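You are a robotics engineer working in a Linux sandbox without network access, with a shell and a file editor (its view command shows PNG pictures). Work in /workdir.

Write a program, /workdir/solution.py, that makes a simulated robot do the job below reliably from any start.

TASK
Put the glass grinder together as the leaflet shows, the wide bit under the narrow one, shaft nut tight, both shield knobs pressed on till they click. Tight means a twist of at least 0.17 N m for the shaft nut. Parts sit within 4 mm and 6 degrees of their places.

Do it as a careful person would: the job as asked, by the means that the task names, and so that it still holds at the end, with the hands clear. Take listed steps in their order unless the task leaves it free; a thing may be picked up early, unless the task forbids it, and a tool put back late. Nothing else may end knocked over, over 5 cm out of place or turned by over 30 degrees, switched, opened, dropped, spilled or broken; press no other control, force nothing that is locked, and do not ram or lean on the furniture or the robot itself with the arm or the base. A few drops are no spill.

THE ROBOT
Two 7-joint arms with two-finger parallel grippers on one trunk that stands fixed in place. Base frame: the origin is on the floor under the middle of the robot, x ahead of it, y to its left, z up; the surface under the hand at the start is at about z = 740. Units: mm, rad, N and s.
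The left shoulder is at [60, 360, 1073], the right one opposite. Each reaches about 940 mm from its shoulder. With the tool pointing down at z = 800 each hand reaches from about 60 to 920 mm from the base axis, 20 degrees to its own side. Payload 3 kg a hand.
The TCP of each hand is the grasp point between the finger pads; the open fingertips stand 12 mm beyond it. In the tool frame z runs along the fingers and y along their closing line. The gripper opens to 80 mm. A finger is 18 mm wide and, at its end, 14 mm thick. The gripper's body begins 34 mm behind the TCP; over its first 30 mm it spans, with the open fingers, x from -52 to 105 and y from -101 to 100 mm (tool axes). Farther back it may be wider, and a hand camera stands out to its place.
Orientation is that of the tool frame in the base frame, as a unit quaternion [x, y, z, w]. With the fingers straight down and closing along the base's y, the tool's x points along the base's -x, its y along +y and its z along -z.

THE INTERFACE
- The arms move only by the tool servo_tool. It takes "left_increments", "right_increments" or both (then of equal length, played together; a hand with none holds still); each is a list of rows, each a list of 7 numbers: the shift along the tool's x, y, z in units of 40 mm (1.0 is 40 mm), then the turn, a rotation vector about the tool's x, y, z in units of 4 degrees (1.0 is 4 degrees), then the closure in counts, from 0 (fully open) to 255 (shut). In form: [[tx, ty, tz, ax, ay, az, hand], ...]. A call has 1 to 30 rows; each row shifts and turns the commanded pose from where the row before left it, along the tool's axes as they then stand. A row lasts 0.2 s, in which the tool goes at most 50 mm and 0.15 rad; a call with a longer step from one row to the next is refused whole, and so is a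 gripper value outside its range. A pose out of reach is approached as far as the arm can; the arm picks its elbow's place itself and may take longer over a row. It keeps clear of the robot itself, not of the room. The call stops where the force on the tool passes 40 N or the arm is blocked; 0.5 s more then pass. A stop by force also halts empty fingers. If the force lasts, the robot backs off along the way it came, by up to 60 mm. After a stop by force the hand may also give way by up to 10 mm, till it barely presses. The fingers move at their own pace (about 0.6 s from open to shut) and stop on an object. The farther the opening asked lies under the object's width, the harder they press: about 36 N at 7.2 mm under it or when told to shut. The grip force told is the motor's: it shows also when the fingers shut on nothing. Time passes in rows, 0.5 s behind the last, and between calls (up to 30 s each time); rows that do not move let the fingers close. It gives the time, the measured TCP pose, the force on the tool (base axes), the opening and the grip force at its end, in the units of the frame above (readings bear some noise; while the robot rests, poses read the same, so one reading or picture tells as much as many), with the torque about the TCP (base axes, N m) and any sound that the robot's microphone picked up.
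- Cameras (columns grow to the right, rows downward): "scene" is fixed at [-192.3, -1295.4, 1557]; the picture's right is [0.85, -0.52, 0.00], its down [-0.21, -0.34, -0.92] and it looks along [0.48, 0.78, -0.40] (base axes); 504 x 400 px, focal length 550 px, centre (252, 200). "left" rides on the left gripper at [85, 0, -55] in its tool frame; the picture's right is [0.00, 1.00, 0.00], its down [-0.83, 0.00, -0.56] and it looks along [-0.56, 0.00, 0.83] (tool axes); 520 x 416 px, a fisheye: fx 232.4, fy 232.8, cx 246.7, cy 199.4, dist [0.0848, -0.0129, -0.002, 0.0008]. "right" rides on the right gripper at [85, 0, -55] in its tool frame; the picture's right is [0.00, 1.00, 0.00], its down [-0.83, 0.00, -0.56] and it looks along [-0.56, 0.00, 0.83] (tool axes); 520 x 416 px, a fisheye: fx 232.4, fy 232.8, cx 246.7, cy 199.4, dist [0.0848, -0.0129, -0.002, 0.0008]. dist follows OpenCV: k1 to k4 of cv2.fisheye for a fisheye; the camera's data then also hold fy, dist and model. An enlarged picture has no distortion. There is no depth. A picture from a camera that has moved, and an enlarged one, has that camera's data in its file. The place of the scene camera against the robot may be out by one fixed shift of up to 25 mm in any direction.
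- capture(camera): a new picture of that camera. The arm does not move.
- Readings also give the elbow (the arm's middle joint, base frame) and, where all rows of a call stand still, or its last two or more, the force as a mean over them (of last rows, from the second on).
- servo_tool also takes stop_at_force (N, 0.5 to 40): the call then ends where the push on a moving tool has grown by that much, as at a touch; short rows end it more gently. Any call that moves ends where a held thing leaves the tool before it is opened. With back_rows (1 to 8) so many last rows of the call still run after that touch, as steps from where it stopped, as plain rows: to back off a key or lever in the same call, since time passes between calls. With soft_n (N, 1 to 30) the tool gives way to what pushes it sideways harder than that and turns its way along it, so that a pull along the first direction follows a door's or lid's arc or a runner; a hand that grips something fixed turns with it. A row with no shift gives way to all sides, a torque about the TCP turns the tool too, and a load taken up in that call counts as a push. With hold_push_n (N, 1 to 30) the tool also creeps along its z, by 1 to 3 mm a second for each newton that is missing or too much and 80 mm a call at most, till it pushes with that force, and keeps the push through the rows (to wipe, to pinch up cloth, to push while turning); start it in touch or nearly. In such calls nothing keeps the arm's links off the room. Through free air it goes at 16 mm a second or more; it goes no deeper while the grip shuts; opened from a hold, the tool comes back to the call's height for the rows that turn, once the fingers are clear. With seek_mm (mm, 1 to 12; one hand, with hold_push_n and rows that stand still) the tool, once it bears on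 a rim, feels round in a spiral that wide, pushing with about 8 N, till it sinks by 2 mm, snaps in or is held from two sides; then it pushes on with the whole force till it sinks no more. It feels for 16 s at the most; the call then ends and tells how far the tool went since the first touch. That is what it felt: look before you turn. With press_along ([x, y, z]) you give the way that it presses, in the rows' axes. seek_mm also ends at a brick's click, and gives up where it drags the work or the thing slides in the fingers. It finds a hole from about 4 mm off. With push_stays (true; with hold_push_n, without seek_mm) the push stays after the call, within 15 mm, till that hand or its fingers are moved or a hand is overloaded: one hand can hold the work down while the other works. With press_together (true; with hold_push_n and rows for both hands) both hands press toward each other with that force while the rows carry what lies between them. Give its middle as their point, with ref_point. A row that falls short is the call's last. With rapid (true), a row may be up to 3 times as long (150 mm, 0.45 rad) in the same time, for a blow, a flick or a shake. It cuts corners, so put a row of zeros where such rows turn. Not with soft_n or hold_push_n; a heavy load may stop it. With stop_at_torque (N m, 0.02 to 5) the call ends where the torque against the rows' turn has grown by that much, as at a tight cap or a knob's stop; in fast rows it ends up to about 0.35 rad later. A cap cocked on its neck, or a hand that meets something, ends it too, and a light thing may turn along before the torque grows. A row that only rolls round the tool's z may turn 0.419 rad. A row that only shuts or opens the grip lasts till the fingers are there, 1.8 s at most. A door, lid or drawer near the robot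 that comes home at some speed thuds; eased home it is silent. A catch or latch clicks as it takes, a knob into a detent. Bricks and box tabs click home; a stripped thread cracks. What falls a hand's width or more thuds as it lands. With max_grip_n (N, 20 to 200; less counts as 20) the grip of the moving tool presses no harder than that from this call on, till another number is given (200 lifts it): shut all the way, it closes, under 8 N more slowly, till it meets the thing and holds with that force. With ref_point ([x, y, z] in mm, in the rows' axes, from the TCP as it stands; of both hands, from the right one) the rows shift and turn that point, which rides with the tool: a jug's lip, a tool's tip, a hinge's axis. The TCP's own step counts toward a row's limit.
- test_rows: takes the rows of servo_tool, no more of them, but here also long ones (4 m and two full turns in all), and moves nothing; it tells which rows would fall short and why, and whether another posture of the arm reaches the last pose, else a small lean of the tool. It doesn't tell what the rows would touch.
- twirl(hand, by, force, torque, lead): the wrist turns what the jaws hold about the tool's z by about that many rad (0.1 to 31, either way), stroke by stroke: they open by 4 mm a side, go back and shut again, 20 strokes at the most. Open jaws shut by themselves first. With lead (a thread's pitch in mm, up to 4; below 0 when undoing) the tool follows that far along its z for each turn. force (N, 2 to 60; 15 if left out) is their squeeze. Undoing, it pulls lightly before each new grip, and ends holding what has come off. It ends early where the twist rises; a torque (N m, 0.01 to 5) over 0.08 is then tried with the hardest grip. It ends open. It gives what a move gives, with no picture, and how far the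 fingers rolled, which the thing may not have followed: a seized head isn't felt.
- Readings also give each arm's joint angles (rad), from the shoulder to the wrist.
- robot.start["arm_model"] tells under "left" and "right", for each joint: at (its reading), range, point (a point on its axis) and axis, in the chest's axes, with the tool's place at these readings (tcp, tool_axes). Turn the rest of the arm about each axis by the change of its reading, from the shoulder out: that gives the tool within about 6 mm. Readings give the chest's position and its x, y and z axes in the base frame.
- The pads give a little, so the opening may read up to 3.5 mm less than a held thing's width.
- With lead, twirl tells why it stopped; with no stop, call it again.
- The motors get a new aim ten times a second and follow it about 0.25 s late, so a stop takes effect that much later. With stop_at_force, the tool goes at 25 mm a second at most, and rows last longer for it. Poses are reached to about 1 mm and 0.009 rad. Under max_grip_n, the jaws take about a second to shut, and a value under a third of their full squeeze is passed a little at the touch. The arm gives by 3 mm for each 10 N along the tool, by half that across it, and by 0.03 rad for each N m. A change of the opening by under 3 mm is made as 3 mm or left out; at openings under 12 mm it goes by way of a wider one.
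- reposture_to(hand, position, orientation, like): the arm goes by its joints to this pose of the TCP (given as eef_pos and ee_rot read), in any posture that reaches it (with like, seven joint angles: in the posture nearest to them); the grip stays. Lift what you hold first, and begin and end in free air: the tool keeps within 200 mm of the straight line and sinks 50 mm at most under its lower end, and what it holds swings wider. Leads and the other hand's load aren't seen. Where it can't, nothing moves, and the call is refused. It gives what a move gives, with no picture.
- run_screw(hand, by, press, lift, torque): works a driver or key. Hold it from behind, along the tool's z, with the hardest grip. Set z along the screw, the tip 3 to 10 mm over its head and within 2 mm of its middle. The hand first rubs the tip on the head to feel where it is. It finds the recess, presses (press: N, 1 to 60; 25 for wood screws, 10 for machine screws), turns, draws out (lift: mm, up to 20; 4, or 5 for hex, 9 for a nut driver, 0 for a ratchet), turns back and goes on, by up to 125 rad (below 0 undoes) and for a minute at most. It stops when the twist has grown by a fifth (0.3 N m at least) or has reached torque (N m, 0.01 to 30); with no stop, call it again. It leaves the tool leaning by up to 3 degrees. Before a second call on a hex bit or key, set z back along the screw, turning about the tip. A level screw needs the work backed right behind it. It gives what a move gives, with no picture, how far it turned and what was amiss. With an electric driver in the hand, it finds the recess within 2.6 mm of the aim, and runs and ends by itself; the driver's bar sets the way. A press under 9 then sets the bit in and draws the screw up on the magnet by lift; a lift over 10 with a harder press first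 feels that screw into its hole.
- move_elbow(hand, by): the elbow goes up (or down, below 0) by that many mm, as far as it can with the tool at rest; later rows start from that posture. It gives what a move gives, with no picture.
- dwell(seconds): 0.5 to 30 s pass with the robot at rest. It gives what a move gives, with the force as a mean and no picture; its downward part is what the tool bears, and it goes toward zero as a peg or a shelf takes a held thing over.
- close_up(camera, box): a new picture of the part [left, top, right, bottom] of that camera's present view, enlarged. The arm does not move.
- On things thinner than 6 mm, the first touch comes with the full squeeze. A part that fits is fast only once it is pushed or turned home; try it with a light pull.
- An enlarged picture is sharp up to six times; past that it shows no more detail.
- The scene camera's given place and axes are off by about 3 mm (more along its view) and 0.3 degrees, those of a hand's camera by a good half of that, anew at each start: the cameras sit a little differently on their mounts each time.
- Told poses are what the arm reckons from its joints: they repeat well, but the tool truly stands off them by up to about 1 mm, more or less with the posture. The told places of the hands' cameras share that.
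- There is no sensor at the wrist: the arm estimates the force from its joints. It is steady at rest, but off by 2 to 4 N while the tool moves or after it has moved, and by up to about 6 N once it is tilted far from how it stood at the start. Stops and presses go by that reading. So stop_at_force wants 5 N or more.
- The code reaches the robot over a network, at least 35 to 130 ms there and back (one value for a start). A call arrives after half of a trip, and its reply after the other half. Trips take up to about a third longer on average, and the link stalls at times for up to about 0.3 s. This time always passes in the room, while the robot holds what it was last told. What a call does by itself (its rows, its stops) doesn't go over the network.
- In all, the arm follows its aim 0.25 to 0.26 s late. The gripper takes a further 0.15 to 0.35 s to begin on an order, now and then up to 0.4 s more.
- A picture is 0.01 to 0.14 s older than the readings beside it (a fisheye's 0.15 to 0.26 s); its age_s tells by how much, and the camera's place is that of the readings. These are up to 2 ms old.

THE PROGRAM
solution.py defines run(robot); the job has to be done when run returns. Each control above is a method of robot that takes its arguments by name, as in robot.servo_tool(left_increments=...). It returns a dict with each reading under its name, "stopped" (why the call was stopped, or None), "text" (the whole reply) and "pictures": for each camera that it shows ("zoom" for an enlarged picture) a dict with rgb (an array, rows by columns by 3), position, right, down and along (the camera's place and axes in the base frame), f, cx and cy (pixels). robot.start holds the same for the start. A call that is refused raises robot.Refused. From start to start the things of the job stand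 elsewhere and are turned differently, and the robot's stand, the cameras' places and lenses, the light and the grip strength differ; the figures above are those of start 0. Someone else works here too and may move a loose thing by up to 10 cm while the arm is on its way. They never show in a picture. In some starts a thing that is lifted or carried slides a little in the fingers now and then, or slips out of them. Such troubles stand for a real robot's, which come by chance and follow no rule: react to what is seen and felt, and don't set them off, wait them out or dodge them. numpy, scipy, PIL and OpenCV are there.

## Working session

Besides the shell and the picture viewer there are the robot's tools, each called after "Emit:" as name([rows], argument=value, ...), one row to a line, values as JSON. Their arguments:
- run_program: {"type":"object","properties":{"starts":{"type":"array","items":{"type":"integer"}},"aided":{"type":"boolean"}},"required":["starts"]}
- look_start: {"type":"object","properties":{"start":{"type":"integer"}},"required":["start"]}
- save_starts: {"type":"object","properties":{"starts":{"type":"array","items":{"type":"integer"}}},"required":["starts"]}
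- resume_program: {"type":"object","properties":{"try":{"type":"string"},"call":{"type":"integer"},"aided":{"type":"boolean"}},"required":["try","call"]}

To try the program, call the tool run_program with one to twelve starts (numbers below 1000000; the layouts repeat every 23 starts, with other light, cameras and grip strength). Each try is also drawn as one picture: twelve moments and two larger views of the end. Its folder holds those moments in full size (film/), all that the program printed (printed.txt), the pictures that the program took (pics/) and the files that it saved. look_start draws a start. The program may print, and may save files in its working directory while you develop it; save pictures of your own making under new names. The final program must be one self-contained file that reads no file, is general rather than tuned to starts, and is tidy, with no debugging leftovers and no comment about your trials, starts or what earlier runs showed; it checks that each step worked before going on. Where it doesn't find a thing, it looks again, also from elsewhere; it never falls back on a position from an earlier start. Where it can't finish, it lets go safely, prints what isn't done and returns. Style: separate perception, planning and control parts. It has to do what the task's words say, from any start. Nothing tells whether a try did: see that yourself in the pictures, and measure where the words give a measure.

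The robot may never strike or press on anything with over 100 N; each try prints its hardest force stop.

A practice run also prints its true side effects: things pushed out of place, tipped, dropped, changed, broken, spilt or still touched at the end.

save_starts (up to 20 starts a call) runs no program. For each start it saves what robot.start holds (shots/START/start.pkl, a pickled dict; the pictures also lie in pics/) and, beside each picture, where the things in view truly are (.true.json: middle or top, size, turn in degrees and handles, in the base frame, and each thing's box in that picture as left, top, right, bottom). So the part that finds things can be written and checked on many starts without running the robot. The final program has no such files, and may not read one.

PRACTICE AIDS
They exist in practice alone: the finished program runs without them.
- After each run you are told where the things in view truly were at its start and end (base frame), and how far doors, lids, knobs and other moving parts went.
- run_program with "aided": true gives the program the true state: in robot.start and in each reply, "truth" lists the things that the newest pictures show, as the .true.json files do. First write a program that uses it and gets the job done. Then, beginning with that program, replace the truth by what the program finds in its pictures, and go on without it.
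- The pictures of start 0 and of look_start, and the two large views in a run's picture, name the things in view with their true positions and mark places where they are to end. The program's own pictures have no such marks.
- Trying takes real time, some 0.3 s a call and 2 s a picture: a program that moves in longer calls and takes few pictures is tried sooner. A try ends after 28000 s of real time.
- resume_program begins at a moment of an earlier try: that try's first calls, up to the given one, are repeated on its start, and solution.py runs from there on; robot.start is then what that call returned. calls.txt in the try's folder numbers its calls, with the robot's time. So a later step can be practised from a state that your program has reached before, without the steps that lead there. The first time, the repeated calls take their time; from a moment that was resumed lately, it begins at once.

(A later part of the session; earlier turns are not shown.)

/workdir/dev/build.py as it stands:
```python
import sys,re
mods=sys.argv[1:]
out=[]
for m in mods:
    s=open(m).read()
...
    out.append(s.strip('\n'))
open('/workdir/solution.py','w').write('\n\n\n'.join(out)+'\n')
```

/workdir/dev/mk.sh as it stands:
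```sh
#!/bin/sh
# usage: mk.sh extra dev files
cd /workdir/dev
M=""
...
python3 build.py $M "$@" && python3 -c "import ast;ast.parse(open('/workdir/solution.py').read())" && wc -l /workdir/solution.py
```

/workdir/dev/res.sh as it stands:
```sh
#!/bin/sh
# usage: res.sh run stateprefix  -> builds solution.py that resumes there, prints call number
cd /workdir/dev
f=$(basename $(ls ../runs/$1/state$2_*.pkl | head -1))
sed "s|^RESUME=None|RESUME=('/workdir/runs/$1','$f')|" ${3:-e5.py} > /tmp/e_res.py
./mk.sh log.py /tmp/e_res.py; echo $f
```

```bash
cd /workdir; ls; ls src dev 2>/dev/null; wc -l src/*; cat mk.sh; cat res.sh
```

```text
dev
lay.py
lay2.py
pics
runs
shots
solution.py
src
start0
dev:
ba.py
build.py
crop.py
d2.py
data.py
e1.py
e2.py
e3.py
e4.py
e5.py
e6.py
fit1.py
fit2.py
geom_old.py
lib0.py
lib1.py
log.py
mk.sh
mont.py
pm.py
pmodels.py
res.sh
sh.sh
sim.py
sub.py
t10.py
t11.py
t12.py
t13.py
t14.py
t15.py
t16.py
t2.py
t3.py
t4.py
t5.py
t6.py
t7.py
t8.py
t9.py
t_kin.py
tri.py

src:
control.py
geom.py
handle.py
job.py
kin.py
parts.py
plan.py
scout.py
space.py
survey.py
vision.py
   159 src/control.py
   302 src/geom.py
    95 src/handle.py
   131 src/job.py
   139 src/kin.py
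   285 src/parts.py
   282 src/plan.py
   131 src/scout.py
   139 src/space.py
   168 src/survey.py
   383 src/vision.py
  2214 total
cat: res.sh: No such file or directory
```

```bash
cd /workdir; cat dev/mk.sh dev/res.sh dev/build.py dev/log.py dev/sim.py dev/sub.py dev/sh.sh dev/d2.py dev/e5.py; cat src/geom.py
```

```text
#!/bin/sh
# usage: mk.sh extra dev files
cd /workdir/dev
M=""
for m in geom parts vision survey kin space plan control scout handle job; do [ -f ../src/$m.py ] && M="$M ../src/$m.py"; done
python3 build.py $M "$@" && python3 -c "import ast;ast.parse(open('/workdir/solution.py').read())" && wc -l /workdir/solution.py
#!/bin/sh
# usage: res.sh run stateprefix  -> builds solution.py that resumes there, prints call number
cd /workdir/dev
f=$(basename $(ls ../runs/$1/state$2_*.pkl | head -1))
sed "s|^RESUME=None|RESUME=('/workdir/runs/$1','$f')|" ${3:-e5.py} > /tmp/e_res.py
./mk.sh log.py /tmp/e_res.py; echo $f
import sys,re
mods=sys.argv[1:]
out=[]
for m in mods:
    s=open(m).read()
    s=re.sub(r'^from (geom|kin|parts|vision|survey|plan|control|job|space|scout|handle) import \*\n','',s,flags=re.M)
    out.append(s.strip('\n'))
open('/workdir/solution.py','w').write('\n\n\n'.join(out)+'\n')
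import pickle,time,traceback,sys
np.set_printoptions(precision=2,suppress=True,linewidth=200)
TK={'grinder housing':HOUSING,'shaft seal':SEAL,'wide grinding bit':WIDE_BIT,'narrow grinding bit':NARROW_BIT,'wick sponge':SPONGE,'filler block':FILLER,'straight fence':FENCE,'wide splash guard':WIDE_GUARD,'narrow splash guard':NARROW_GUARD,'work grid':GRID,'eye shield':SHIELD,'water tray':TRAY,'shield post':POST}
DEV={'n':0,'calls':0,'t0':time.time(),'log':open('log.txt','w'),'truth':[],'clock':0,'w':None}
def log(*a):
    print('[%d c%d t%.0f]'%(DEV['n'],DEV['calls'],DEV['clock']),*a,file=DEV['log']);DEV['log'].flush()
def truth_err(kind,pose):
    c=carry(pose,kind.shape.centre)
    ts=[t for t in DEV['truth'] if TK.get(t['name']) is kind]
    if not ts: return ''
    t=min(ts,key=lambda t:length(c-t['centre']))
    return 'err %s tr(yaw %s tilt %s)'%((c-t['centre']).round(1),t.get('yaw'),t.get('tilt'))
def desc(kind,pose):
    return '%s %s yaw %.1f tilt %.1f %s'%(kind.name,carry(pose,kind.shape.centre).round(1),heading(pose[:3,0]),angle_between(pose[:3,2],Z),truth_err(kind,pose))
_call=Link.call
def call(self,name,**k):
    DEV['calls']+=1
    r=_call(self,name,**k)
    DEV['clock']=self.readings.get('clock',0)
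    if r.get('truth') and name=='close_up': DEV['truth']=r['truth'] if isinstance(r['truth'],list) else r['truth']['things']
    if name not in ('close_up','dwell') and (name!='reposture_to' or r.get('stopped')):
        opts={a:b for a,b in k.items() if 'increments' not in a}
        h=k.get('hand') or ('left' if 'left_increments' in k else 'right')
        extra=[l for l in r['text'].split('\n') if not l.startswith(('left_','right_','chest','clock','left joints','right joints'))]
        if set(opts)-{'stop_at_force'} or r.get('stopped') or extra:
            log('  ',name,h,opts,self.readings[h+'_eef_pos'],'F',self.readings[h+'_ft_force'],'w',self.readings[h+'_grip_width'],self.readings[h+'_finger_force'],'|'.join(extra)[:420])
    return r
Link.call=call
_pic=Arm.picture
def picture(self,box):
    v=_pic(self,box);v.n=DEV['n']
    p=self.link.readings['pictures']['zoom']
    w=DEV['w']
    pickle.dump(dict(pic={k:(cv2.imencode('.png',x)[1] if k=='rgb' else x) for k,x in p.items()},pos=self.reading('eef_pos'),opening=self.opening,hand=self.name,mount=self.camera.mount,gain=self.camera.gain,truth=DEV['truth'],
        things=[(t.kind.name,t.pose) for t in w.scene.things],hold=[(a.name,a.load.kind.name,a.hold) for a in w.arms if a.load],call=DEV['calls']),open('v%03d.pkl'%DEV['n'],'wb'))
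    DEV['n']+=1
    return v
Arm.picture=picture
def wrap(cls,name,after):
    f=getattr(cls,name) if not isinstance(cls,dict) else cls[name]
    def g(*a,**k):
        t=time.process_time();r=f(*a,**k);after(r,time.process_time()-t,*a);return r
    if isinstance(cls,dict): cls[name]=g
    else: setattr(cls,name,g)
_init=Scout.__init__
def init(self,robot):
    _init(self,robot);DEV['w']=self
    pickle.dump(dict({k:v for k,v in robot.start.items() if k!='pictures'},cams={h:{k:v for k,v in robot.start['pictures'][h].items() if k!='rgb'} for h in ('left','right')}),open('start.pkl','wb'))
Scout.__init__=init
def dump_scene(w,name):
    pickle.dump(dict(things=[(t.kind.name,t.pose) for t in w.scene.things],high=w.scene.high,mounts=[a.camera.mount for a in w.arms],gains=[a.camera.gain for a in w.arms]),open(name,'wb'))
wrap(Scout,'examine',lambda r,dt,*a:log('examine',desc(r[0].kind,r[0].pose),'score %.2f'%r[1],[v.n for v in r[0].views],'%.1fs'%dt))
wrap(Scout,'find',lambda r,dt,s,k,*a:r or log('NOT FOUND',k.name))
wrap(Scout,'survey',lambda r,dt,w:(dump_scene(w,'scene.pkl'),log('survey done cpu %.0f real %.0f'%(dt,time.time()-DEV['t0']))))
wrap(globals(),'calibrate',lambda r,dt,c,th,*a:log('calib',deviation(c.mount,NOMINAL_MOUNT,np.zeros(3))*[1,1,1,57.3,57.3,57.3],desc(th.kind,th.pose),'%.1fs'%dt))

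def dump_state(w,name,**k):
    pickle.dump(dict(things=[(t.kind.name,t.pose) for t in w.scene.things],high=w.scene.high,mounts=[a.camera.mount for a in w.arms],
      readings={a:b for a,b in w.link.readings.items() if a not in ('pictures','truth')},loads=[(w.scene.things.index(a.load),a.hold) if a.load else None for a in w.arms],**k),open(name,'wb'))
def _fp(r,dt,arm,target,space):
    if r is None:
        n='nopath%d.pkl'%DEV['calls'];dump_state(DEV['w'],n,arm=arm.name,target=target);log('NO PATH',n,arm.name,target[:3,3],'%.1fs'%dt)
    elif dt>3: log('slow path %.1f'%dt)
wrap(globals(),'find_path',_fp)
_mi=Mishap.__init__
def mi(self,*a): Exception.__init__(self,*a);log('MISHAP',*a)
Mishap.__init__=mi

def dump_job(w,name):
    dump_state(w,name,gains=[a.camera.gain for a in w.arms],closures=[a.closure for a in w.arms],lost=[t.is_lost for t in w.scene.things],
       placed=[(w.steps.index(s),w.scene.things.index(t)) for s,t in w.placed.items()],calls=DEV['calls'],n=DEV['n'])
def resumed(robot,folder,name):
    d=pickle.load(open(folder+'/'+name,'rb'))
    st=pickle.load(open(folder+'/start.pkl','rb'));st.update(d['readings'])
    st.update({k:v for k,v in robot.start.items() if k!='pictures'})
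    class R:
        start=st
        def __getattr__(s,n): return getattr(robot,n)
    st['pictures']={h:dict(p,rgb=np.zeros((416,520,3))) for h,p in st['cams'].items()}
    w=Job(R());KN={k.name:k for k in globals().values() if isinstance(k,Kind)}
    for (k,T),l in zip(d['things'],d['lost']): w.scene.add(KN[k],T).is_lost=l
    w.scene.high=d['high'];stand_walls(w.scene)
    for t in w.scene.of_kind(LEAFLET): w.scene.fixtures.append(leaflet_stand(t))
    for a,m,g,c in zip(w.arms,d['mounts'],d['gains'],d['closures']): a.camera.mount,a.camera.gain,a.closure=m,g,c
    for s,t in d['placed']: w.placed[w.steps[s]]=w.scene.things[t]
    DEV['calls']=d['calls'];DEV['n']=d['n']
    return w
def rel(w,pose):
    T=inverse(w.housing.pose)@pose
    return 'inH %s'%(T[:3,3].round(1),)
def tl(tool): 
    l,y=lean_and_yaw(tool);return '%s yaw %.0f lean %.0f'%(tool[:3,3].round(),y,np.degrees(length(l)))
def before(cls,name,fn):
    f=getattr(cls,name)
    def g(*a,**k): fn(*a);return f(*a,**k)
    setattr(cls,name,g)
def _do(w,step):
    n='state%02d_%d.pkl'%(w.steps.index(step),DEV['calls']);dump_job(w,n);log('=====',step.name,n,'cpu %.0f real %.0f'%(time.process_time(),time.time()-DEV['t0']))
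before(Job,'do',_do)
wrap(globals(),'plan_route',lambda r,dt,arms,th,*a:log('route',th.kind.name,th.centre.round(),r and ('%.1f'%r.cost,r.pick.arm.name,tl(r.pick.tool),'rest' if r.rest else 'handover' if r.take else 'direct'),'%.1fs'%dt))
wrap(globals(),'plan_seating',lambda r,dt,*a:log('seating',r and tl(r.tool)))
def dv(a,b,c): return (deviation(a,b,c)*[1,1,1,57.3,57.3,57.3]).round(1)
wrap(globals(),'refit',lambda r,dt,k,p,views,*a:log('   refit',desc(k,r[0]),'d',dv(r[0],p,k.shape.centre),'s %.2f'%r[1],[v.n for v in views]) if sys._getframe(2).f_code.co_name!='find_held' else None)
wrap(globals(),'find_held',lambda r,dt,k,tool,hold,views,*a:log('   held',k.name,'d(tool)',dv(inverse(tool)@r[0],hold,k.shape.centre),truth_err(k,r[0]),'s %.2f'%r[1],[v.n for v in views],'%.1fs'%dt))
wrap(Job,'refit_assembly',lambda r,dt,w,views,start,*a:log('   assembly d',dv(w.housing.pose,start,HOUSING.shape.centre),truth_err(HOUSING,w.housing.pose),'s %.2f'%r,[v.n for v in views],'%.1fs'%dt))
wrap(Handler,'lower',lambda r,dt,*a:log('   lowered, left %.1f'%r))
before(Arm,'check_grip',lambda a:log('   grip',a.opening,a.reading('finger_force')))
# offline worlds from dumped states
from d2 import *
import time
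class FakeRobot:
    class Refused(Exception): pass
    def __init__(s,run,readings=None):
        st=pickle.load(open(f'/workdir/runs/{run}/start.pkl','rb'));st['pictures']=pickle.load(open('/workdir/shots/0/start.pkl','rb'))['pictures']
        if readings: st.update(readings)
        s.start=st
def walls(scene,high):
    far,left=scene.high=np.array(high)
    for xs, ys, zs in (((far, far + 200), (-1500, left + 200), (0, 2500)), ((-500, far), (left, left + 200), (0, 2500)),((240, far), (-1500, left), (TABLE - 200, TABLE))):
        scene.fixtures.append((Shape(400).box(xs, ys, zs, weight=0), SAME))
def world(run,name,cls=None):
    d=pickle.load(open(f'/workdir/runs/{run}/{name}','rb'))
    w=(cls or Scout)(FakeRobot(run,d.get('readings')))
    for k,T in d['things']: w.scene.add(KN[k],T)
    walls(w.scene,d['high'])
    for t in w.scene.of_kind(LEAFLET): w.scene.fixtures.append(leaflet_stand(t))
    for a,m in zip(w.arms,d['mounts']): a.camera.mount=m
    for a,l in zip(w.arms,d.get('loads',[None,None])):
        if l: a.load,a.hold=w.scene.things[l[0]],l[1]
    return w,d
def sub(f,a,b,c=1):
    f='/workdir/'+f
    s=open(f).read(); assert a in s,(f,a); open(f,'w').write(s.replace(a,b,c))
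def cut(f,a,b,new):
    "replace from the start of a up to the start of b (b=None: end)"
    f='/workdir/'+f
    s=open(f).read(); i=s.index(a); j=len(s) if b is None else s.index(b,i+1); open(f,'w').write(s[:i]+new+s[j:])
#!/bin/sh
# sh.sh run cols size first last
cd /workdir/dev; python3 d2.py $1 $2 $3 $(seq $4 $5)
from data import *
from scout import *
import parts
KN={k.name:k for k in vars(parts).values() if isinstance(k,Kind)}
_c={}
def cam(run,h):
    if (run,h) not in _c:
        st=pickle.load(open('/workdir/shots/0/start.pkl','rb'));_c[run,h]=Camera(st['pictures'][h])
    return _c[run,h]
def load(run,n,shared=True):
    d=pickle.load(open(f'/workdir/runs/{run}/v{n:03d}.pkl','rb'));p=dict(d['pic']);p['rgb']=cv2.imdecode(p['rgb'],1)
    c=cam(run,d['hand']);c.mount=d['mount'].copy();c.gain=d['gain']
    v=View(p,d['pos'],d['opening'],c);v.n=n;v.d=d;v.side=d['hand']
    v.things=[Thing(KN[k],T) for k,T in d['things']];v.truth=d['truth']
    v.held=[(KN[k],T) for h,k,T in d['hold'] if h==d['hand']]
    return v
def scene_of(v):
    sc=Scene();sc.things=list(v.things);return sc
def show(run,ns,cols=3,size=520,marks=True):
    ims=[]
    for n in ns:
        v=load(run,n)
        held=[k for k,T in v.held]
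        b=[t.body for t in v.things]+[(k.shape,v.tool@T) for k,T in v.held]
        im=overlay(v,[],1)
        if marks:
            im=cv2.resize((255*(v.rgb[:,:,::-1]/255.)**.75).astype(np.uint8),None,fx=1,fy=1)
            for i,(shape,pose) in enumerate(b):
                if carry(inverse(v.pose),carry(pose,shape.centre))[2]<20: continue
                P,o,w,c,sh=v.outline(shape,pose,[v.hand]+b[:i]+b[i+1:],500)
                for (a,bb) in (v.project(P)+0.5): cv2.circle(im,(int(a),int(bb)),0,(0,255,0),-1)
            im=np.ascontiguousarray(im[::-1,::-1])
        cv2.putText(im,str(n),(4,18),0,0.6,(255,255,255),2);ims.append(im)
    montage(ims,cols,size)
if __name__=='__main__':
    show(sys.argv[1],[int(a) for a in sys.argv[4:]],int(sys.argv[2]),abs(int(sys.argv[3])),int(sys.argv[3])>0)
RESUME=None
def run(robot):
    try:
        if RESUME: w=resumed(robot,*RESUME)
        else:
            w=Job(robot);w.survey()
        w.assemble()
    except Exception: log(traceback.format_exc());print('EXC',traceback.format_exc()[-300:])
    log('END cpu %.0f real %.0f'%(time.process_time(),time.time()-DEV['t0']))
import contextlib
import functools
import itertools
import math
from dataclasses import dataclass, field

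import cv2
import numpy as np
from scipy.spatial import ConvexHull
from scipy.spatial.transform import Rotation

# ======================================================================
# GEOMETRY: poses are 4 x 4 matrices in mm; angles are in degrees
# ======================================================================

cv2.setNumThreads(1)
X, Y, Z = np.eye(3)
SAME = np.eye(4)
SIDES = (-1, 1)


def shift(x=0.0, y=0.0, z=0.0):
    pose = SAME.copy()
    pose[:3, 3] = x, y, z
    return pose


def turn(axis, degrees):
    pose = SAME.copy()
    pose[:3, :3] = cv2.Rodrigues(np.asarray(axis, float) * math.radians(degrees))[0]
    return pose


def frame(rotation, origin):
    pose = SAME.copy()
    pose[:3, :3], pose[:3, 3] = rotation, origin
    return pose


def inverse(pose):
    return frame(pose[:3, :3].T, -pose[:3, :3].T @ pose[:3, 3])


def moved(pose, offset):
    return frame(pose[:3, :3], pose[:3, 3] + offset)


def carry(pose, points):
    return np.asarray(points, float) @ pose[:3, :3].T + pose[:3, 3]


def dot(a, b):
    return np.einsum("...i,...i", a, b)


def cross(a, b):
    return a[..., [1, 2, 0]] * b[..., [2, 0, 1]] - a[..., [2, 0, 1]] * b[..., [1, 2, 0]]


def unit(vectors):
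    vectors = np.asarray(vectors, float)
    return vectors / (np.sqrt(dot(vectors, vectors))[..., None] + 1e-12)


def length(vector):
    return math.hypot(*vector)


def rotvec(rotation):
    return Rotation.from_matrix(rotation).as_rotvec()


def nudged(pose, step, about):
    """The pose shifted by step[:3] and turned by the rotation vector step[3:] about a point."""
    rotation = cv2.Rodrigues(np.asarray(step[3:], float))[0]
    return frame(rotation @ pose[:3, :3], about + rotation @ (pose[:3, 3] - about) + step[:3])


def angle_of(cosine):
    return math.degrees(math.acos(min(max(cosine, -1.0), 1.0)))


def angle_between(a, b):
    return angle_of(np.dot(a, b) / (length(a) * length(b) + 1e-12))


def gap(a, b):
    """Distance and angle between two poses."""
    return length(a[:3, 3] - b[:3, 3]), angle_of(((a[:3, :3] * b[:3, :3]).sum() - 1) / 2)


def between(a, b, share):
    rotation = a[:3, :3] @ cv2.Rodrigues(rotvec(a[:3, :3].T @ b[:3, :3]) * share)[0]
    return frame(rotation, a[:3, 3] + share * (b[:3, 3] - a[:3, 3]))


def heading(vector):
    return math.degrees(math.atan2(vector[1], vector[0]))


def flat_pose(x, y, z, yaw):
    return shift(x, y, z) @ turn(Z, yaw)


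def levelled(pose, z):
    return flat_pose(*pose[:2, 3], z, heading(pose[:3, 0]))


def ring(count):
    """Level unit vectors, evenly spread."""
    angles = (np.arange(count) + 0.5) * 2 * math.pi / count
    return np.stack([np.cos(angles), np.sin(angles), 0 * angles], 1)


class Shape:
    """A rigid body of boxes and turned pieces: its edges for the cameras, its bulk for the planner."""

    def __init__(self, spacing):
        self.spacing = spacing
        self.boxes = np.zeros((0, 2, 3))
        self.rods = np.zeros((0, 5))
        self.skin = np.zeros((0, 3))
        # Edge samples: point, tangent, the two face normals, radius, side of a round flank, weight.
        self.edges = np.zeros((0, 15))

    def _add_edges(self, points, tangent, first, second, radius=0.0, side=0.0, weight=1.0):
        rows = np.zeros((len(points), 15))
        rows[:, 0:3], rows[:, 3:6], rows[:, 6:9], rows[:, 9:12] = points, tangent, first, second
        rows[:, 12:] = radius, side, weight
        if weight > 0:
            self.edges = np.vstack([self.edges, rows])

    def line(self, a, b, first, second, radius=0.0, side=0.0, weight=1.0):
        """A straight edge between two faces with the given normals."""
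        way = np.subtract(b, a)
        count = max(2, round(length(way) / self.spacing))
        points = a + np.outer((np.arange(count) + 0.5) / count, way)
        self._add_edges(points, unit(way), first, second, radius, side, weight)
        return self

    def circle(self, radius, z, first=(0, 1), second=(-1, 0), at=(0, 0), weight=1.0):
        """A round edge between two faces, whose normals are given as (outward, upward)."""
        out = ring(max(12, round(2 * math.pi * radius / self.spacing)))
        self._add_edges(out * radius + (*at, z), np.cross(Z, out), out * first[0] + Z * first[1],
                        out * second[0] + Z * second[1], weight=weight)
        return self

    def box(self, xs, ys, zs, rounding=0.0, weight=1.0, foot=0.5):
        """A box between the given bounds; foot weighs the edges on which it stands."""
        bounds = np.sort(np.array([xs, ys, zs], float), axis=1).T
        self.boxes = np.vstack([self.boxes, [bounds]])
        for axis, si, sj in itertools.product(range(3), (0, 1), (0, 1)):
            i, j = (axis + 1) % 3, (axis + 2) % 3
            first, second = np.eye(3)[i] * (2 * si - 1), np.eye(3)[j] * (2 * sj - 1)
            a, b = ends = bounds.copy()
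            ends[:, i], ends[:, j] = bounds[si, i], bounds[sj, j]
            self.skin = np.vstack([self.skin, np.linspace(a, b, math.ceil(length(b - a) / (2 * self.spacing)) + 1)])
            inward, along = -rounding * (first + second), rounding * np.eye(3)[axis]
            share = foot if first[2] + second[2] < 0 else 1.0
            self.line(a + inward + along, b + inward - along, first, second, rounding, 0, weight * share)
        return self

    def turned(self, profile, at=(0, 0), weight=1.0, foot=0.5):
        """A body of revolution; the profile of (radius, z) runs outward, upward and then inward."""
        profile = np.array(profile, float)
        steps = np.diff(profile, axis=0)
        normals = unit(np.stack([steps[:, 1], -steps[:, 0]], 1))
        for k in range(1, len(profile) - 1):
            share = foot if profile[k, 1] == profile[:, 1].min() else 1.0
            if np.cross((*steps[k - 1], 0), (*steps[k], 0))[2] < 0:
                share *= 0.5
            self.circle(*profile[k], normals[k - 1], normals[k], at, weight * share)
        for (r0, z0), (r1, z1) in zip(profile[:-1], profile[1:]):
            if z1 <= z0:
                continue
            self.rods = np.vstack([self.rods, [*at, min(r0, r1), z0, z1]])
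            for side in (-1, 1) if r0 == r1 else ():
                self.line((*at, z0), (*at, z1), 0, 0, r0, side, weight)
            for radius, z in np.linspace((r0, z0), (r1, z1), math.ceil((z1 - z0) / (6 * self.spacing)) + 1):
                self.skin = np.vstack([self.skin, ring(16) * radius + (*at, z)])
        return self

    def joined(self, other, offset):
        """Adds another body, shifted."""
        self.boxes = np.vstack([self.boxes, other.boxes + offset])
        self.rods = np.vstack([self.rods, other.rods + (*offset[:2], 0, offset[2], offset[2])])
        self.skin = np.vstack([self.skin, other.skin + offset])
        self.edges = np.vstack([self.edges, other.edges + (*offset, *[0] * 12)])
        return self

    def bounds(self):
        return np.array([self.skin.min(0), self.skin.max(0)])

    def centre(self):
        return self.bounds.mean(0)

    def radius(self):
        return length(self.bounds[1] - self.bounds[0]) / 2

    def corners(self):
        """The corners of its convex hull."""
        return self.skin[ConvexHull(self.skin).vertices]

    def cases(self):
        """The bounds of its boxes and of its rods."""
        radii = self.rods[:, 2:3]
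        low, high = (np.hstack([self.rods[:, :2] + side * radii, self.rods[:, end, None]]) for side, end in ((-1, 3), (1, 4)))
        return np.vstack([self.boxes, np.stack([low, high], 1)])

    def pieces(self):
        """The eight corners of each of these cases."""
        picks = np.array(list(itertools.product((0, 1), repeat=3)))
        return self.cases[:, picks, np.arange(3)]

    def extent(self, pose):
        """The middle and the half sizes of an upright box around the body in a pose."""
        return np.array([carry(pose, self.centre), abs(pose[:3, :3]) @ (self.bounds[1] - self.centre)])

    def distance(self, points, margin=np.inf):
        """How far each point (own frame) is from the body, up to a margin; negative inside."""
        near = ((self.cases[:, 0] < points.max(0) + margin) & (self.cases[:, 1] > points.min(0) - margin)).all(1)
        boxes, rods = self.boxes[near[:len(self.boxes)]], self.rods[near[len(self.boxes):]]
        x, y, z = points.T[:, None]
        gaps, least = [], np.full(len(points), margin)
        if len(boxes):
            low, high = boxes.transpose(1, 2, 0)[..., None]
            gaps.append([np.maximum(low[k] - values, values - high[k]) for k, values in enumerate((x, y, z))])
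        if len(rods):
            u, v, radius, low, high = rods.T[..., None]
            gaps.append([np.sqrt((x - u) ** 2 + (y - v) ** 2) - radius, np.maximum(low - z, z - high)])
        for beyond in gaps:
            outside = np.sqrt(sum(np.maximum(each, 0) ** 2 for each in beyond))
            least = np.minimum(least, (outside + np.minimum(functools.reduce(np.maximum, beyond), 0)).min(0))
        return least

    def near(self, points, margin):
        """Those of the points (own frame) that lie within a margin of its bounds."""
        inside = abs(points - self.centre) < self.bounds[1] - self.centre + margin
        return points[inside[:, 0] & inside[:, 1] & inside[:, 2]]

    def hides(self, points, eye, lead=2.0):
        """For each point (own frame): does this body stand between it and the eye, the eye's own case left aside?"""
        hidden = np.zeros(len(points), bool)
        if not len(points):
            return hidden
        near = ((self.cases[:, 0] < np.maximum(points.max(0), eye))
                & (self.cases[:, 1] > np.minimum(points.min(0), eye))).all(1)
        boxes, rods = self.boxes[near[:len(self.boxes)]], self.rods[near[len(self.boxes):]]
        rays = eye - points
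        far = np.sqrt(dot(rays, rays))
        start, way = points.T[:, None], (rays.T / far + 1e-9)[:, None]
        if len(boxes):
            a, b = ((boxes[:, end].T[..., None] + inset - start) / way for end, inset in ((0, 0.45), (1, -0.45)))
            enter, leave = np.minimum(a, b).max(0), np.maximum(a, b).min(0)
            hidden |= (np.maximum(enter, lead) < np.minimum(leave, far - 28)).any(0)
        if len(rods):
            u, v, radius, low, high = rods.T[..., None]
            x, y, slope = start[0] - u, start[1] - v, way[0] ** 2 + way[1] ** 2
            middle = -(x * way[0] + y * way[1]) / slope
            half = np.sqrt(np.maximum(middle ** 2 - (x * x + y * y - (radius - 0.3) ** 2) / slope, 0))
            a, b = (low - start[2]) / way[2], (high - start[2]) / way[2]
            enter, leave = np.maximum(middle - half, np.minimum(a, b)), np.minimum(middle + half, np.maximum(a, b))
            hidden |= (np.maximum(enter, lead) < np.minimum(leave, far - 28)).any(0)
        return hidden

    def outline(self, eye, most):
        """Edge samples in sight of the eye (own frame): points, outward ways, weights, which are contours."""
        edges = self.edges[::math.ceil(len(self.edges) / (2.5 * most)) | 1]
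        look = unit(eye - edges[:, :3])
        first, second = dot(edges[:, 6:9], look), dot(edges[:, 9:12], look)
        facing = (edges[:, 13] != 0) | (np.maximum(first, second) > 0.05)
        edges, look, contour = edges[facing], look[facing], np.minimum(first, second)[facing] < 0.05
        point, tangent, ridge = edges[:, :3], edges[:, 3:6], unit(edges[:, 6:9] + edges[:, 9:12])
        radius, side, weight = edges[:, 12:].T
        sideways = cross(tangent, look)
        slant = np.sqrt(dot(sideways, sideways)) + 1e-9
        sideways /= slant[:, None]
        outward = sideways * np.where(side != 0, side, np.where(dot(sideways, ridge) < 0, -1, 1))[:, None]
        sine = np.minimum(radius / (slant * length(eye - self.centre)), 1)[:, None]
        grazing = outward * np.sqrt(1 - sine ** 2) + cross(sideways, tangent) * sine
        point = point + radius[:, None] * np.where(contour[:, None], grazing, ridge)
        weight = weight * np.where(contour, 1.0, 0.6 / (1 + 2 * radius) ** 2) * np.minimum(3 * slant, 1)
        keep = np.flatnonzero(weight > 0.04)
        keep = keep[~self.hides(point[keep], eye)]
        return point[keep], outward[keep], weight[keep], contour[keep]


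def clearance(shape, pose, other, other_pose, cap):
    """The gap between two bodies, up to cap; negative where they overlap."""
    relative = inverse(pose) @ other_pose
    least = cap
    for body, points in ((shape, carry(relative, other.skin)), (other, carry(inverse(relative), shape.skin))):
        points = body.near(points, max(least, 0.0))
        if len(points):
            least = min(least, body.distance(points, max(least, 0.0)).min())
    return least
```

```bash
cd /workdir; cat src/parts.py
```

```text
from geom import *

# ======================================================================
# THE KIT: each part's frame lies under its middle, upright as assembled
# ======================================================================

TABLE = 740.0
DECK = 70.0


def housing_shape():
    """Origin under the shaft; the long slot is at the back, toward +y."""
    shape = Shape(2.5).box((-120, 120), (-90, 100), (0, DECK), 3, foot=0.3)
    shape.turned([(0, DECK), (6.4, DECK), (6.4, 85), (4, 85), (4, 149.2), (3.2, 150), (0, 150)])
    for a in SIDES:
        shape.turned([(0, DECK), (10.3, DECK), (10.3, 92), (7.6, 92), (6.3, 90.7), (6.3, DECK)], (107 * a, 0))
        shape.box((-84, 84), (90 + 1.85 * a, 90 + 5.4 * a), (DECK, 84), 1.5)
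        for b in SIDES:
            shape.box((102 * a + 1.85 * b, 102 * a + 5.4 * b), (18, 82), (DECK, 84), 1.5)
            shape.box((90.8 * a, 95.8 * a), (55 * b, 75 * b), (DECK, 77), 1.8)
            shape.box((68 * a, 88 * a), (75.8 * b, 80.8 * b), (DECK, 77), 1.8)
    return shape


def tray_shape():
    shape = Shape(2.0).box((-90, 90), (-75, 75), (0, 4), 0.3, weight=0.3)
    shape.turned([(0, 4), (11, 4), (11, 14), (7.35, 14), (7.35, 4)])
    for a in SIDES:
        shape.box((87 * a, 90 * a), (-75, 75), (4, 24), 0.3, foot=0)
        shape.box((-87, 87), (72 * a, 75 * a), (4, 24), 0.3, foot=0)
        for b in SIDES:
            shape.turned([(0, 4), (5.5, 4), (5.5, 24), (3, 24), (3, 29.2), (2.2, 30), (0, 30)], (68 * a, 52 * b))
            shape.box((-15.6, 15.6), (23 * a + 8.6 * b, 23 * a + 11.6 * b), (4, 10), 1)
            shape.box((12.6 * b, 15.6 * b), (23 * a - 8.6, 23 * a + 8.6), (4, 10), 1)
    return shape


def grid_shape():
    """The rib runs along its +x edge, the notch is in its -x edge."""
    shape = Shape(2.0).box((-28.5, 40.5), (-75, 75), (0, 5), weight=0).box((40.5, 44.5), (-75, 75), (0, 17), 1)
    for z, normal, weight in ((0, -Z, 0.5), (5, Z, 1.0)):
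        shape.line((-28.5, -35, z), (-28.5, 35, z), normal, -X, weight=weight)
        for a in SIDES:
            shape.line((-44.5, 75 * a, z), (40.5, 75 * a, z), normal, a * Y, weight=weight)
            shape.line((-44.5, 35 * a, z), (-28.5, 35 * a, z), normal, -a * Y, weight=weight)
            shape.line((-44.5, 35 * a, 0.8 * z), (-44.5, 75 * a, 0.8 * z), normal, -X, weight=weight)
    for a in SIDES:
        shape.box((-44.5, -28.5), (35 * a, 75 * a), (0, 5), weight=0)
        shape.circle(3.5, 4, at=(23, 52 * a), weight=2).circle(3.25, 4, at=(-5, 52 * a), weight=2)
    return shape


def shield_shape():
    shape = Shape(2.5).box((-120, 120), (-40, 40), (0, 4)).box((-30, 30), (-6, 6), (4, 20), 1.5)
    for a in SIDES:
        shape.circle(4, 4, at=(107 * a, 0))
    return shape


def ring_shape(radius, height, edge, bore, lead_in, bands=()):
    shape = Shape(1.2).turned([(bore, 0), (radius - edge, 0), (radius, edge), (radius, height - edge),
                               (radius - edge, height), (bore, height)], foot=1)
    for z, up in ((0, -1), (height, 1)):
        shape.circle(bore + lead_in, z, (0, up), (-1, 0), weight=0.7).circle(bore, z - up * lead_in, (0, up), (-1, 0))
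    for z in bands:
        shape.circle(radius, z, (1, 0.01), (1, -0.01), weight=0.5)
    return shape


def knob_shape():
    shape = Shape(1.2).turned([(0, 0), (10, 0), (10, 12), (7.5, 14), (0, 14)], foot=1)
    return shape.circle(3.2, 0, (0, -1), (-1, 0), weight=2)


def block_shape(x, y, z, rounding):
    return Shape(1.5).box((-x / 2, x / 2), (-y / 2, y / 2), (0, z), rounding, foot=1)


def fence_shape():
    shape = Shape(1.5).box((-55, 55), (-6, 6), (7, 24), 1, foot=1)
    for a in SIDES:
        shape.turned([(0, 0), (2.75, 0), (2.75, 7), (0, 7)], (40 * a, 0))
    return shape


def post_shape():
    return Shape(1.5).turned([(0, 0), (6, 0), (6, 112), (9, 112), (9, 116), (3, 116), (3, 127.2), (2.2, 128), (0, 128)])


def board_shape():
    """Origin between the two cups for the posts."""
    shape = Shape(3.0).box((-149, 30), (-52, 177), (0, 14), 1.5)
    for a in SIDES:
        shape.turned([(0, 14), (11, 14), (11, 28), (7.5, 28), (7.5, 14)], (0, 27.5 * a))
        shape.box((-20, 20), (105 + 25 * a, 111 + 25 * a), (14, 25), 1)
    return shape


def rack_shape():
    shape = Shape(2.5).box((-48.5, 48.5), (-66.5, 66.5), (0, 12), 1.5)
    for slot, a in itertools.product((-45, 0, 45), SIDES):
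        shape.box((-43, 43), (slot + 2 * a, slot + 8 * a), (12, 28), 1)
    return shape


@functools.lru_cache(None)
def hand_shape(opening):
    """The gripper in the tool's frame, with its camera and the wrist behind it."""
    shape = Shape(3.0)
    for a in SIDES:
        for half, inner, outer, zs in ((9, 0, 14, (-6, 12)), (10, 4, 21, (-16, -6)), (10.5, 9, 26.5, (-34, -16))):
            shape.box((-half, half), (a * (opening / 2 + inner), a * (opening / 2 + outer)), zs, weight=0)
    for xs, half, zs in (((-21, 21), 101, (-52, -34)), ((-26, 26), 104, (-75, -52)), ((-33, 33), 104, (-115, -75)),
                         ((-52, -24), 18, (-82, -45)), ((71, 106), 14, (-82, -48)), ((26, 80), 6, (-98, -64)),
                         ((-47, 47), 90, (-160, -112))):
        shape.box(xs, (-half, half), zs, weight=0)
    return shape.turned([(0, -260), (50, -260), (50, -160), (0, -160)], weight=0)


@dataclass
class Pinch:
    """Two faces by which a part can be held.

    Its frame closes along y; half is its extent along x and z; the part is wider by bulge on the fingers' way there.
    """
    pose: np.ndarray
    width: float
    half: tuple
    cost: float = 0.0
    bulge: float = 0.0


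@dataclass(eq=False)
class Kind:
    """What is known about one sort of thing.

    Twins are turns that leave it the same, lies the ways it can rest; bears tells that things can lie on it, coloured
    how much of its rim shows its colour, and squeeze by how many mm at most the fingers may close on it.
    """
    name: str
    shape: Shape
    colour: str
    twins: list = field(default_factory=lambda: [np.eye(4)])
    lies: list = field(default_factory=lambda: [np.eye(4)])
    pinches: list = field(default_factory=list)
    is_round: bool = False
    bears: bool = False
    coloured: float = 0.6
    squeeze: float = math.inf

    @property
    def can_be_set_down(self):
        return self.shape.radius < 30

    def about_centre(self, rotation):
        return shift(*self.shape.centre) @ rotation @ shift(*-self.shape.centre)

    def symmetries(self):
        spins = [turn(Z, angle) for angle in range(0, 360, 15 if self.is_round else 360)]
        return np.array([self.about_centre(spin @ twin) for twin in self.twins for spin in spins])

    def gap(self, a, b):
        """Distance and angle between two poses, as far as they can be told apart."""
        distance = length(carry(a, self.shape.centre) - carry(b, self.shape.centre))
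        if self.is_round:
            return distance, min(angle_between((a @ twin)[:3, 2], b[:3, 2]) for twin in self.twins)
        return distance, min(gap(a @ twin, b)[1] for twin in self.twins)

    def resting(self, rotation, x, y, z):
        """Its pose with the given turn, its middle over (x, y) and its lowest point at z."""
        middle = carry(rotation, self.shape.centre)
        return moved(rotation, (x - middle[0], y - middle[1], z - carry(rotation, self.shape.corners)[:, 2].min()))


ROUND_ABOUT, OVER, ON_BACK, ON_END = turn(Z, 180), turn(X, 180), turn(X, 90), turn(Y, 90)
BOX_TWINS = [SAME, ROUND_ABOUT, OVER, turn(Y, 180)]
ACROSS = turn(Z, 90)


def round_kind(name, shape, colour, twins, lies, **rest):
    width, _, height = shape.bounds[1] - shape.bounds[0]
    pinch = Pinch(shift(0, 0, height / 2), round(width + 0.2), (0, height / 2 - 0.5))
    return Kind(name, shape, colour, twins, lies, [pinch], True, **rest)


def block_kind(name, colour, x, y, z, rounding, **rest):
    middle = shift(0, 0, z / 2)
    pinches = [Pinch(middle, y, (x / 2, z / 2)), Pinch(middle @ ACROSS, x, (y / 2, z / 2)),
               Pinch(middle @ ON_BACK, z, (x / 2, y / 2))]
    return Kind(name, block_shape(x, y, z, rounding), colour, BOX_TWINS, [SAME, ON_BACK, ON_END],
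                [pinch for pinch in pinches if pinch.width < 70], **rest)


LEAFLET = Kind("leaflet", Shape(6).box((0, 4), (-210, 210), (0, 297), foot=1), "white", lies=[turn(Y, 30)])
HOUSING = Kind("housing", housing_shape(), "teal", bears=True)
BOARD = Kind("board", board_shape(), "wood", bears=True)
RACK = Kind("rack", rack_shape(), "wood", [SAME, ROUND_ABOUT], bears=True)
TRAY = Kind("water tray", tray_shape(), "white", [SAME, ROUND_ABOUT], bears=True, pinches=[
    Pinch(shift(0, 73.5, 14), 3, (60, 10)), Pinch(shift(88.5, 0, 14) @ ACROSS, 3, (45, 10))])
GRID = Kind("work grid", grid_shape(), "grey", bears=True, pinches=[Pinch(shift(42.5, 0, 11) @ ACROSS, 4, (75, 6))])
SHIELD = Kind("eye shield", shield_shape(), "grey", [SAME, ROUND_ABOUT], bears=True, pinches=[
    Pinch(shift(0, 0, 12), 12, (30, 8)), Pinch(shift(0, 0, 12) @ ACROSS, 60, (6, 8), 1.5)])
SEAL = round_kind("shaft seal", ring_shape(12, 8, 0.9, 4.15, 0.1), "red", [SAME, OVER], [SAME, ON_BACK], squeeze=2.0)
WIDE_BIT = round_kind("wide bit", ring_shape(12.55, 25, 0.5, 4.2, 1, (4, 21)), "brass", [SAME, OVER], [SAME, ON_BACK])
NARROW_BIT = round_kind("narrow bit", ring_shape(8.5, 20, 0.5, 4.2, 1, (7, 13)), "brass", [SAME, OVER], [SAME, ON_BACK])
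NUT = round_kind("shaft nut", ring_shape(12.4, 12, 0.2, 4.2, 0.1), "black", [SAME, OVER], [SAME, ON_BACK])
KNOB = round_kind("shield knob", knob_shape(), "black", [SAME], [SAME, ON_BACK, OVER])
POST = Kind("shield post", post_shape(), "grey", lies=[SAME, turn(X, 88.5)], is_round=True,
            pinches=[Pinch(shift(0, 0, 60), 12, (0, 50), bulge=6)])
FILLER = block_kind("filler block", "blue", 24, 16, 25, 1)
SPONGE = block_kind("wick sponge", "yellow", 24, 16, 42, 1.5, squeeze=3.5)
WIDE_GUARD = block_kind("wide guard", "yellow", 160, 3, 85, 0.5)
NARROW_GUARD = block_kind("narrow guard", "yellow", 56, 3, 85, 0.5)
FENCE = Kind("fence", fence_shape(), "orange", [SAME, ROUND_ABOUT], [SAME, ON_BACK, OVER], [
    Pinch(shift(0, 0, 15.5), 12, (55, 8.5)), Pinch(shift(0, 0, 15.5) @ ON_BACK, 17, (36, 6))])

# The holders, and what stands in them when the kit is laid out.
LOADS = {BOARD: [(POST, (0, 27.5, 14)), (POST, (0, -27.5, 14))],
         RACK: [(WIDE_GUARD, (0, -45, 12)), (NARROW_GUARD, (0, 0, 12)), (NARROW_GUARD, (0, 45, 12))]}


def loaded(holder, colour):
    shape = Shape(holder.shape.spacing).joined(holder.shape, np.zeros(3))
    for kind, offset in LOADS[holder]:
        shape.joined(kind.shape, np.array(offset))
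    return Kind(holder.name, shape, colour, coloured=0.3)


@dataclass(eq=False)
class Step:
    """A part's seat in the housing's frame.

    It begins to engage entry mm above the seat and is let go drop mm above it. Its mates are the earlier
    steps whose parts take it, each with the place where they meet.
    """
    name: str
    kind: Kind
    seat: np.ndarray
    entry: float
    mates: list = field(default_factory=list)
    drop: float = 0.0
    screwed: bool = False
    clicks: bool = False


def leaflet_steps():
    """The leaflet's steps, in its order."""
    tray = Step("water tray", TRAY, shift(0, 0, DECK), 15)
    grids = [Step("work grid", GRID, turn(Z, 90 - 90 * a) @ shift(45, 0, 94), 6, [(tray, (68 * a, 52 * b)) for b in SIDES])
             for a in SIDES]
    posts = [Step("shield post", POST, shift(107 * a, 0, DECK), 22) for a in SIDES]
    pins = [(post, (107 * a, 0)) for a, post in zip(SIDES, posts)]
    return [
        tray,
        Step("shaft seal", SEAL, shift(0, 0, 85), 65, drop=21),
        Step("filler block", FILLER, shift(0, -23, 74), 6, [(tray, (12 * a, -23)) for a in SIDES]),
        Step("wick sponge", SPONGE, shift(0, 23, 74), 6, [(tray, (12 * a, 23)) for a in SIDES]),
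        Step("wide bit", WIDE_BIT, shift(0, 0, 93), 57),
        Step("narrow bit", NARROW_BIT, shift(0, 0, 118), 32),
        Step("shaft nut", NUT, shift(0, 0, 138), 12, screwed=True),
        *grids,
        Step("fence", FENCE, shift(0, -52, 92), 7, [(grid, (40 * a, -52)) for a, grid in zip(SIDES, grids)]),
        Step("wide guard", WIDE_GUARD, shift(0, 90, DECK), 14),
        *[Step("narrow guard", NARROW_GUARD, shift(102 * a, 50, DECK) @ ACROSS, 14) for a in SIDES],
        *posts,
        Step("eye shield", SHIELD, shift(0, 0, 186), 12, pins),
        *[Step("shield knob", KNOB, shift(*place, 190), 8, [(post, place)], clicks=True) for post, place in pins]]


@dataclass(eq=False)
class Thing:
    """One piece of the kit, where it is thought to be, and the pictures that show it there."""
    kind: Kind
    pose: np.ndarray
    views: list = field(default_factory=list)
    is_lost: bool = False

    @property
    def centre(self):
        return carry(self.pose, self.kind.shape.centre)

    @property
    def body(self):
        return self.kind.shape, self.pose
```

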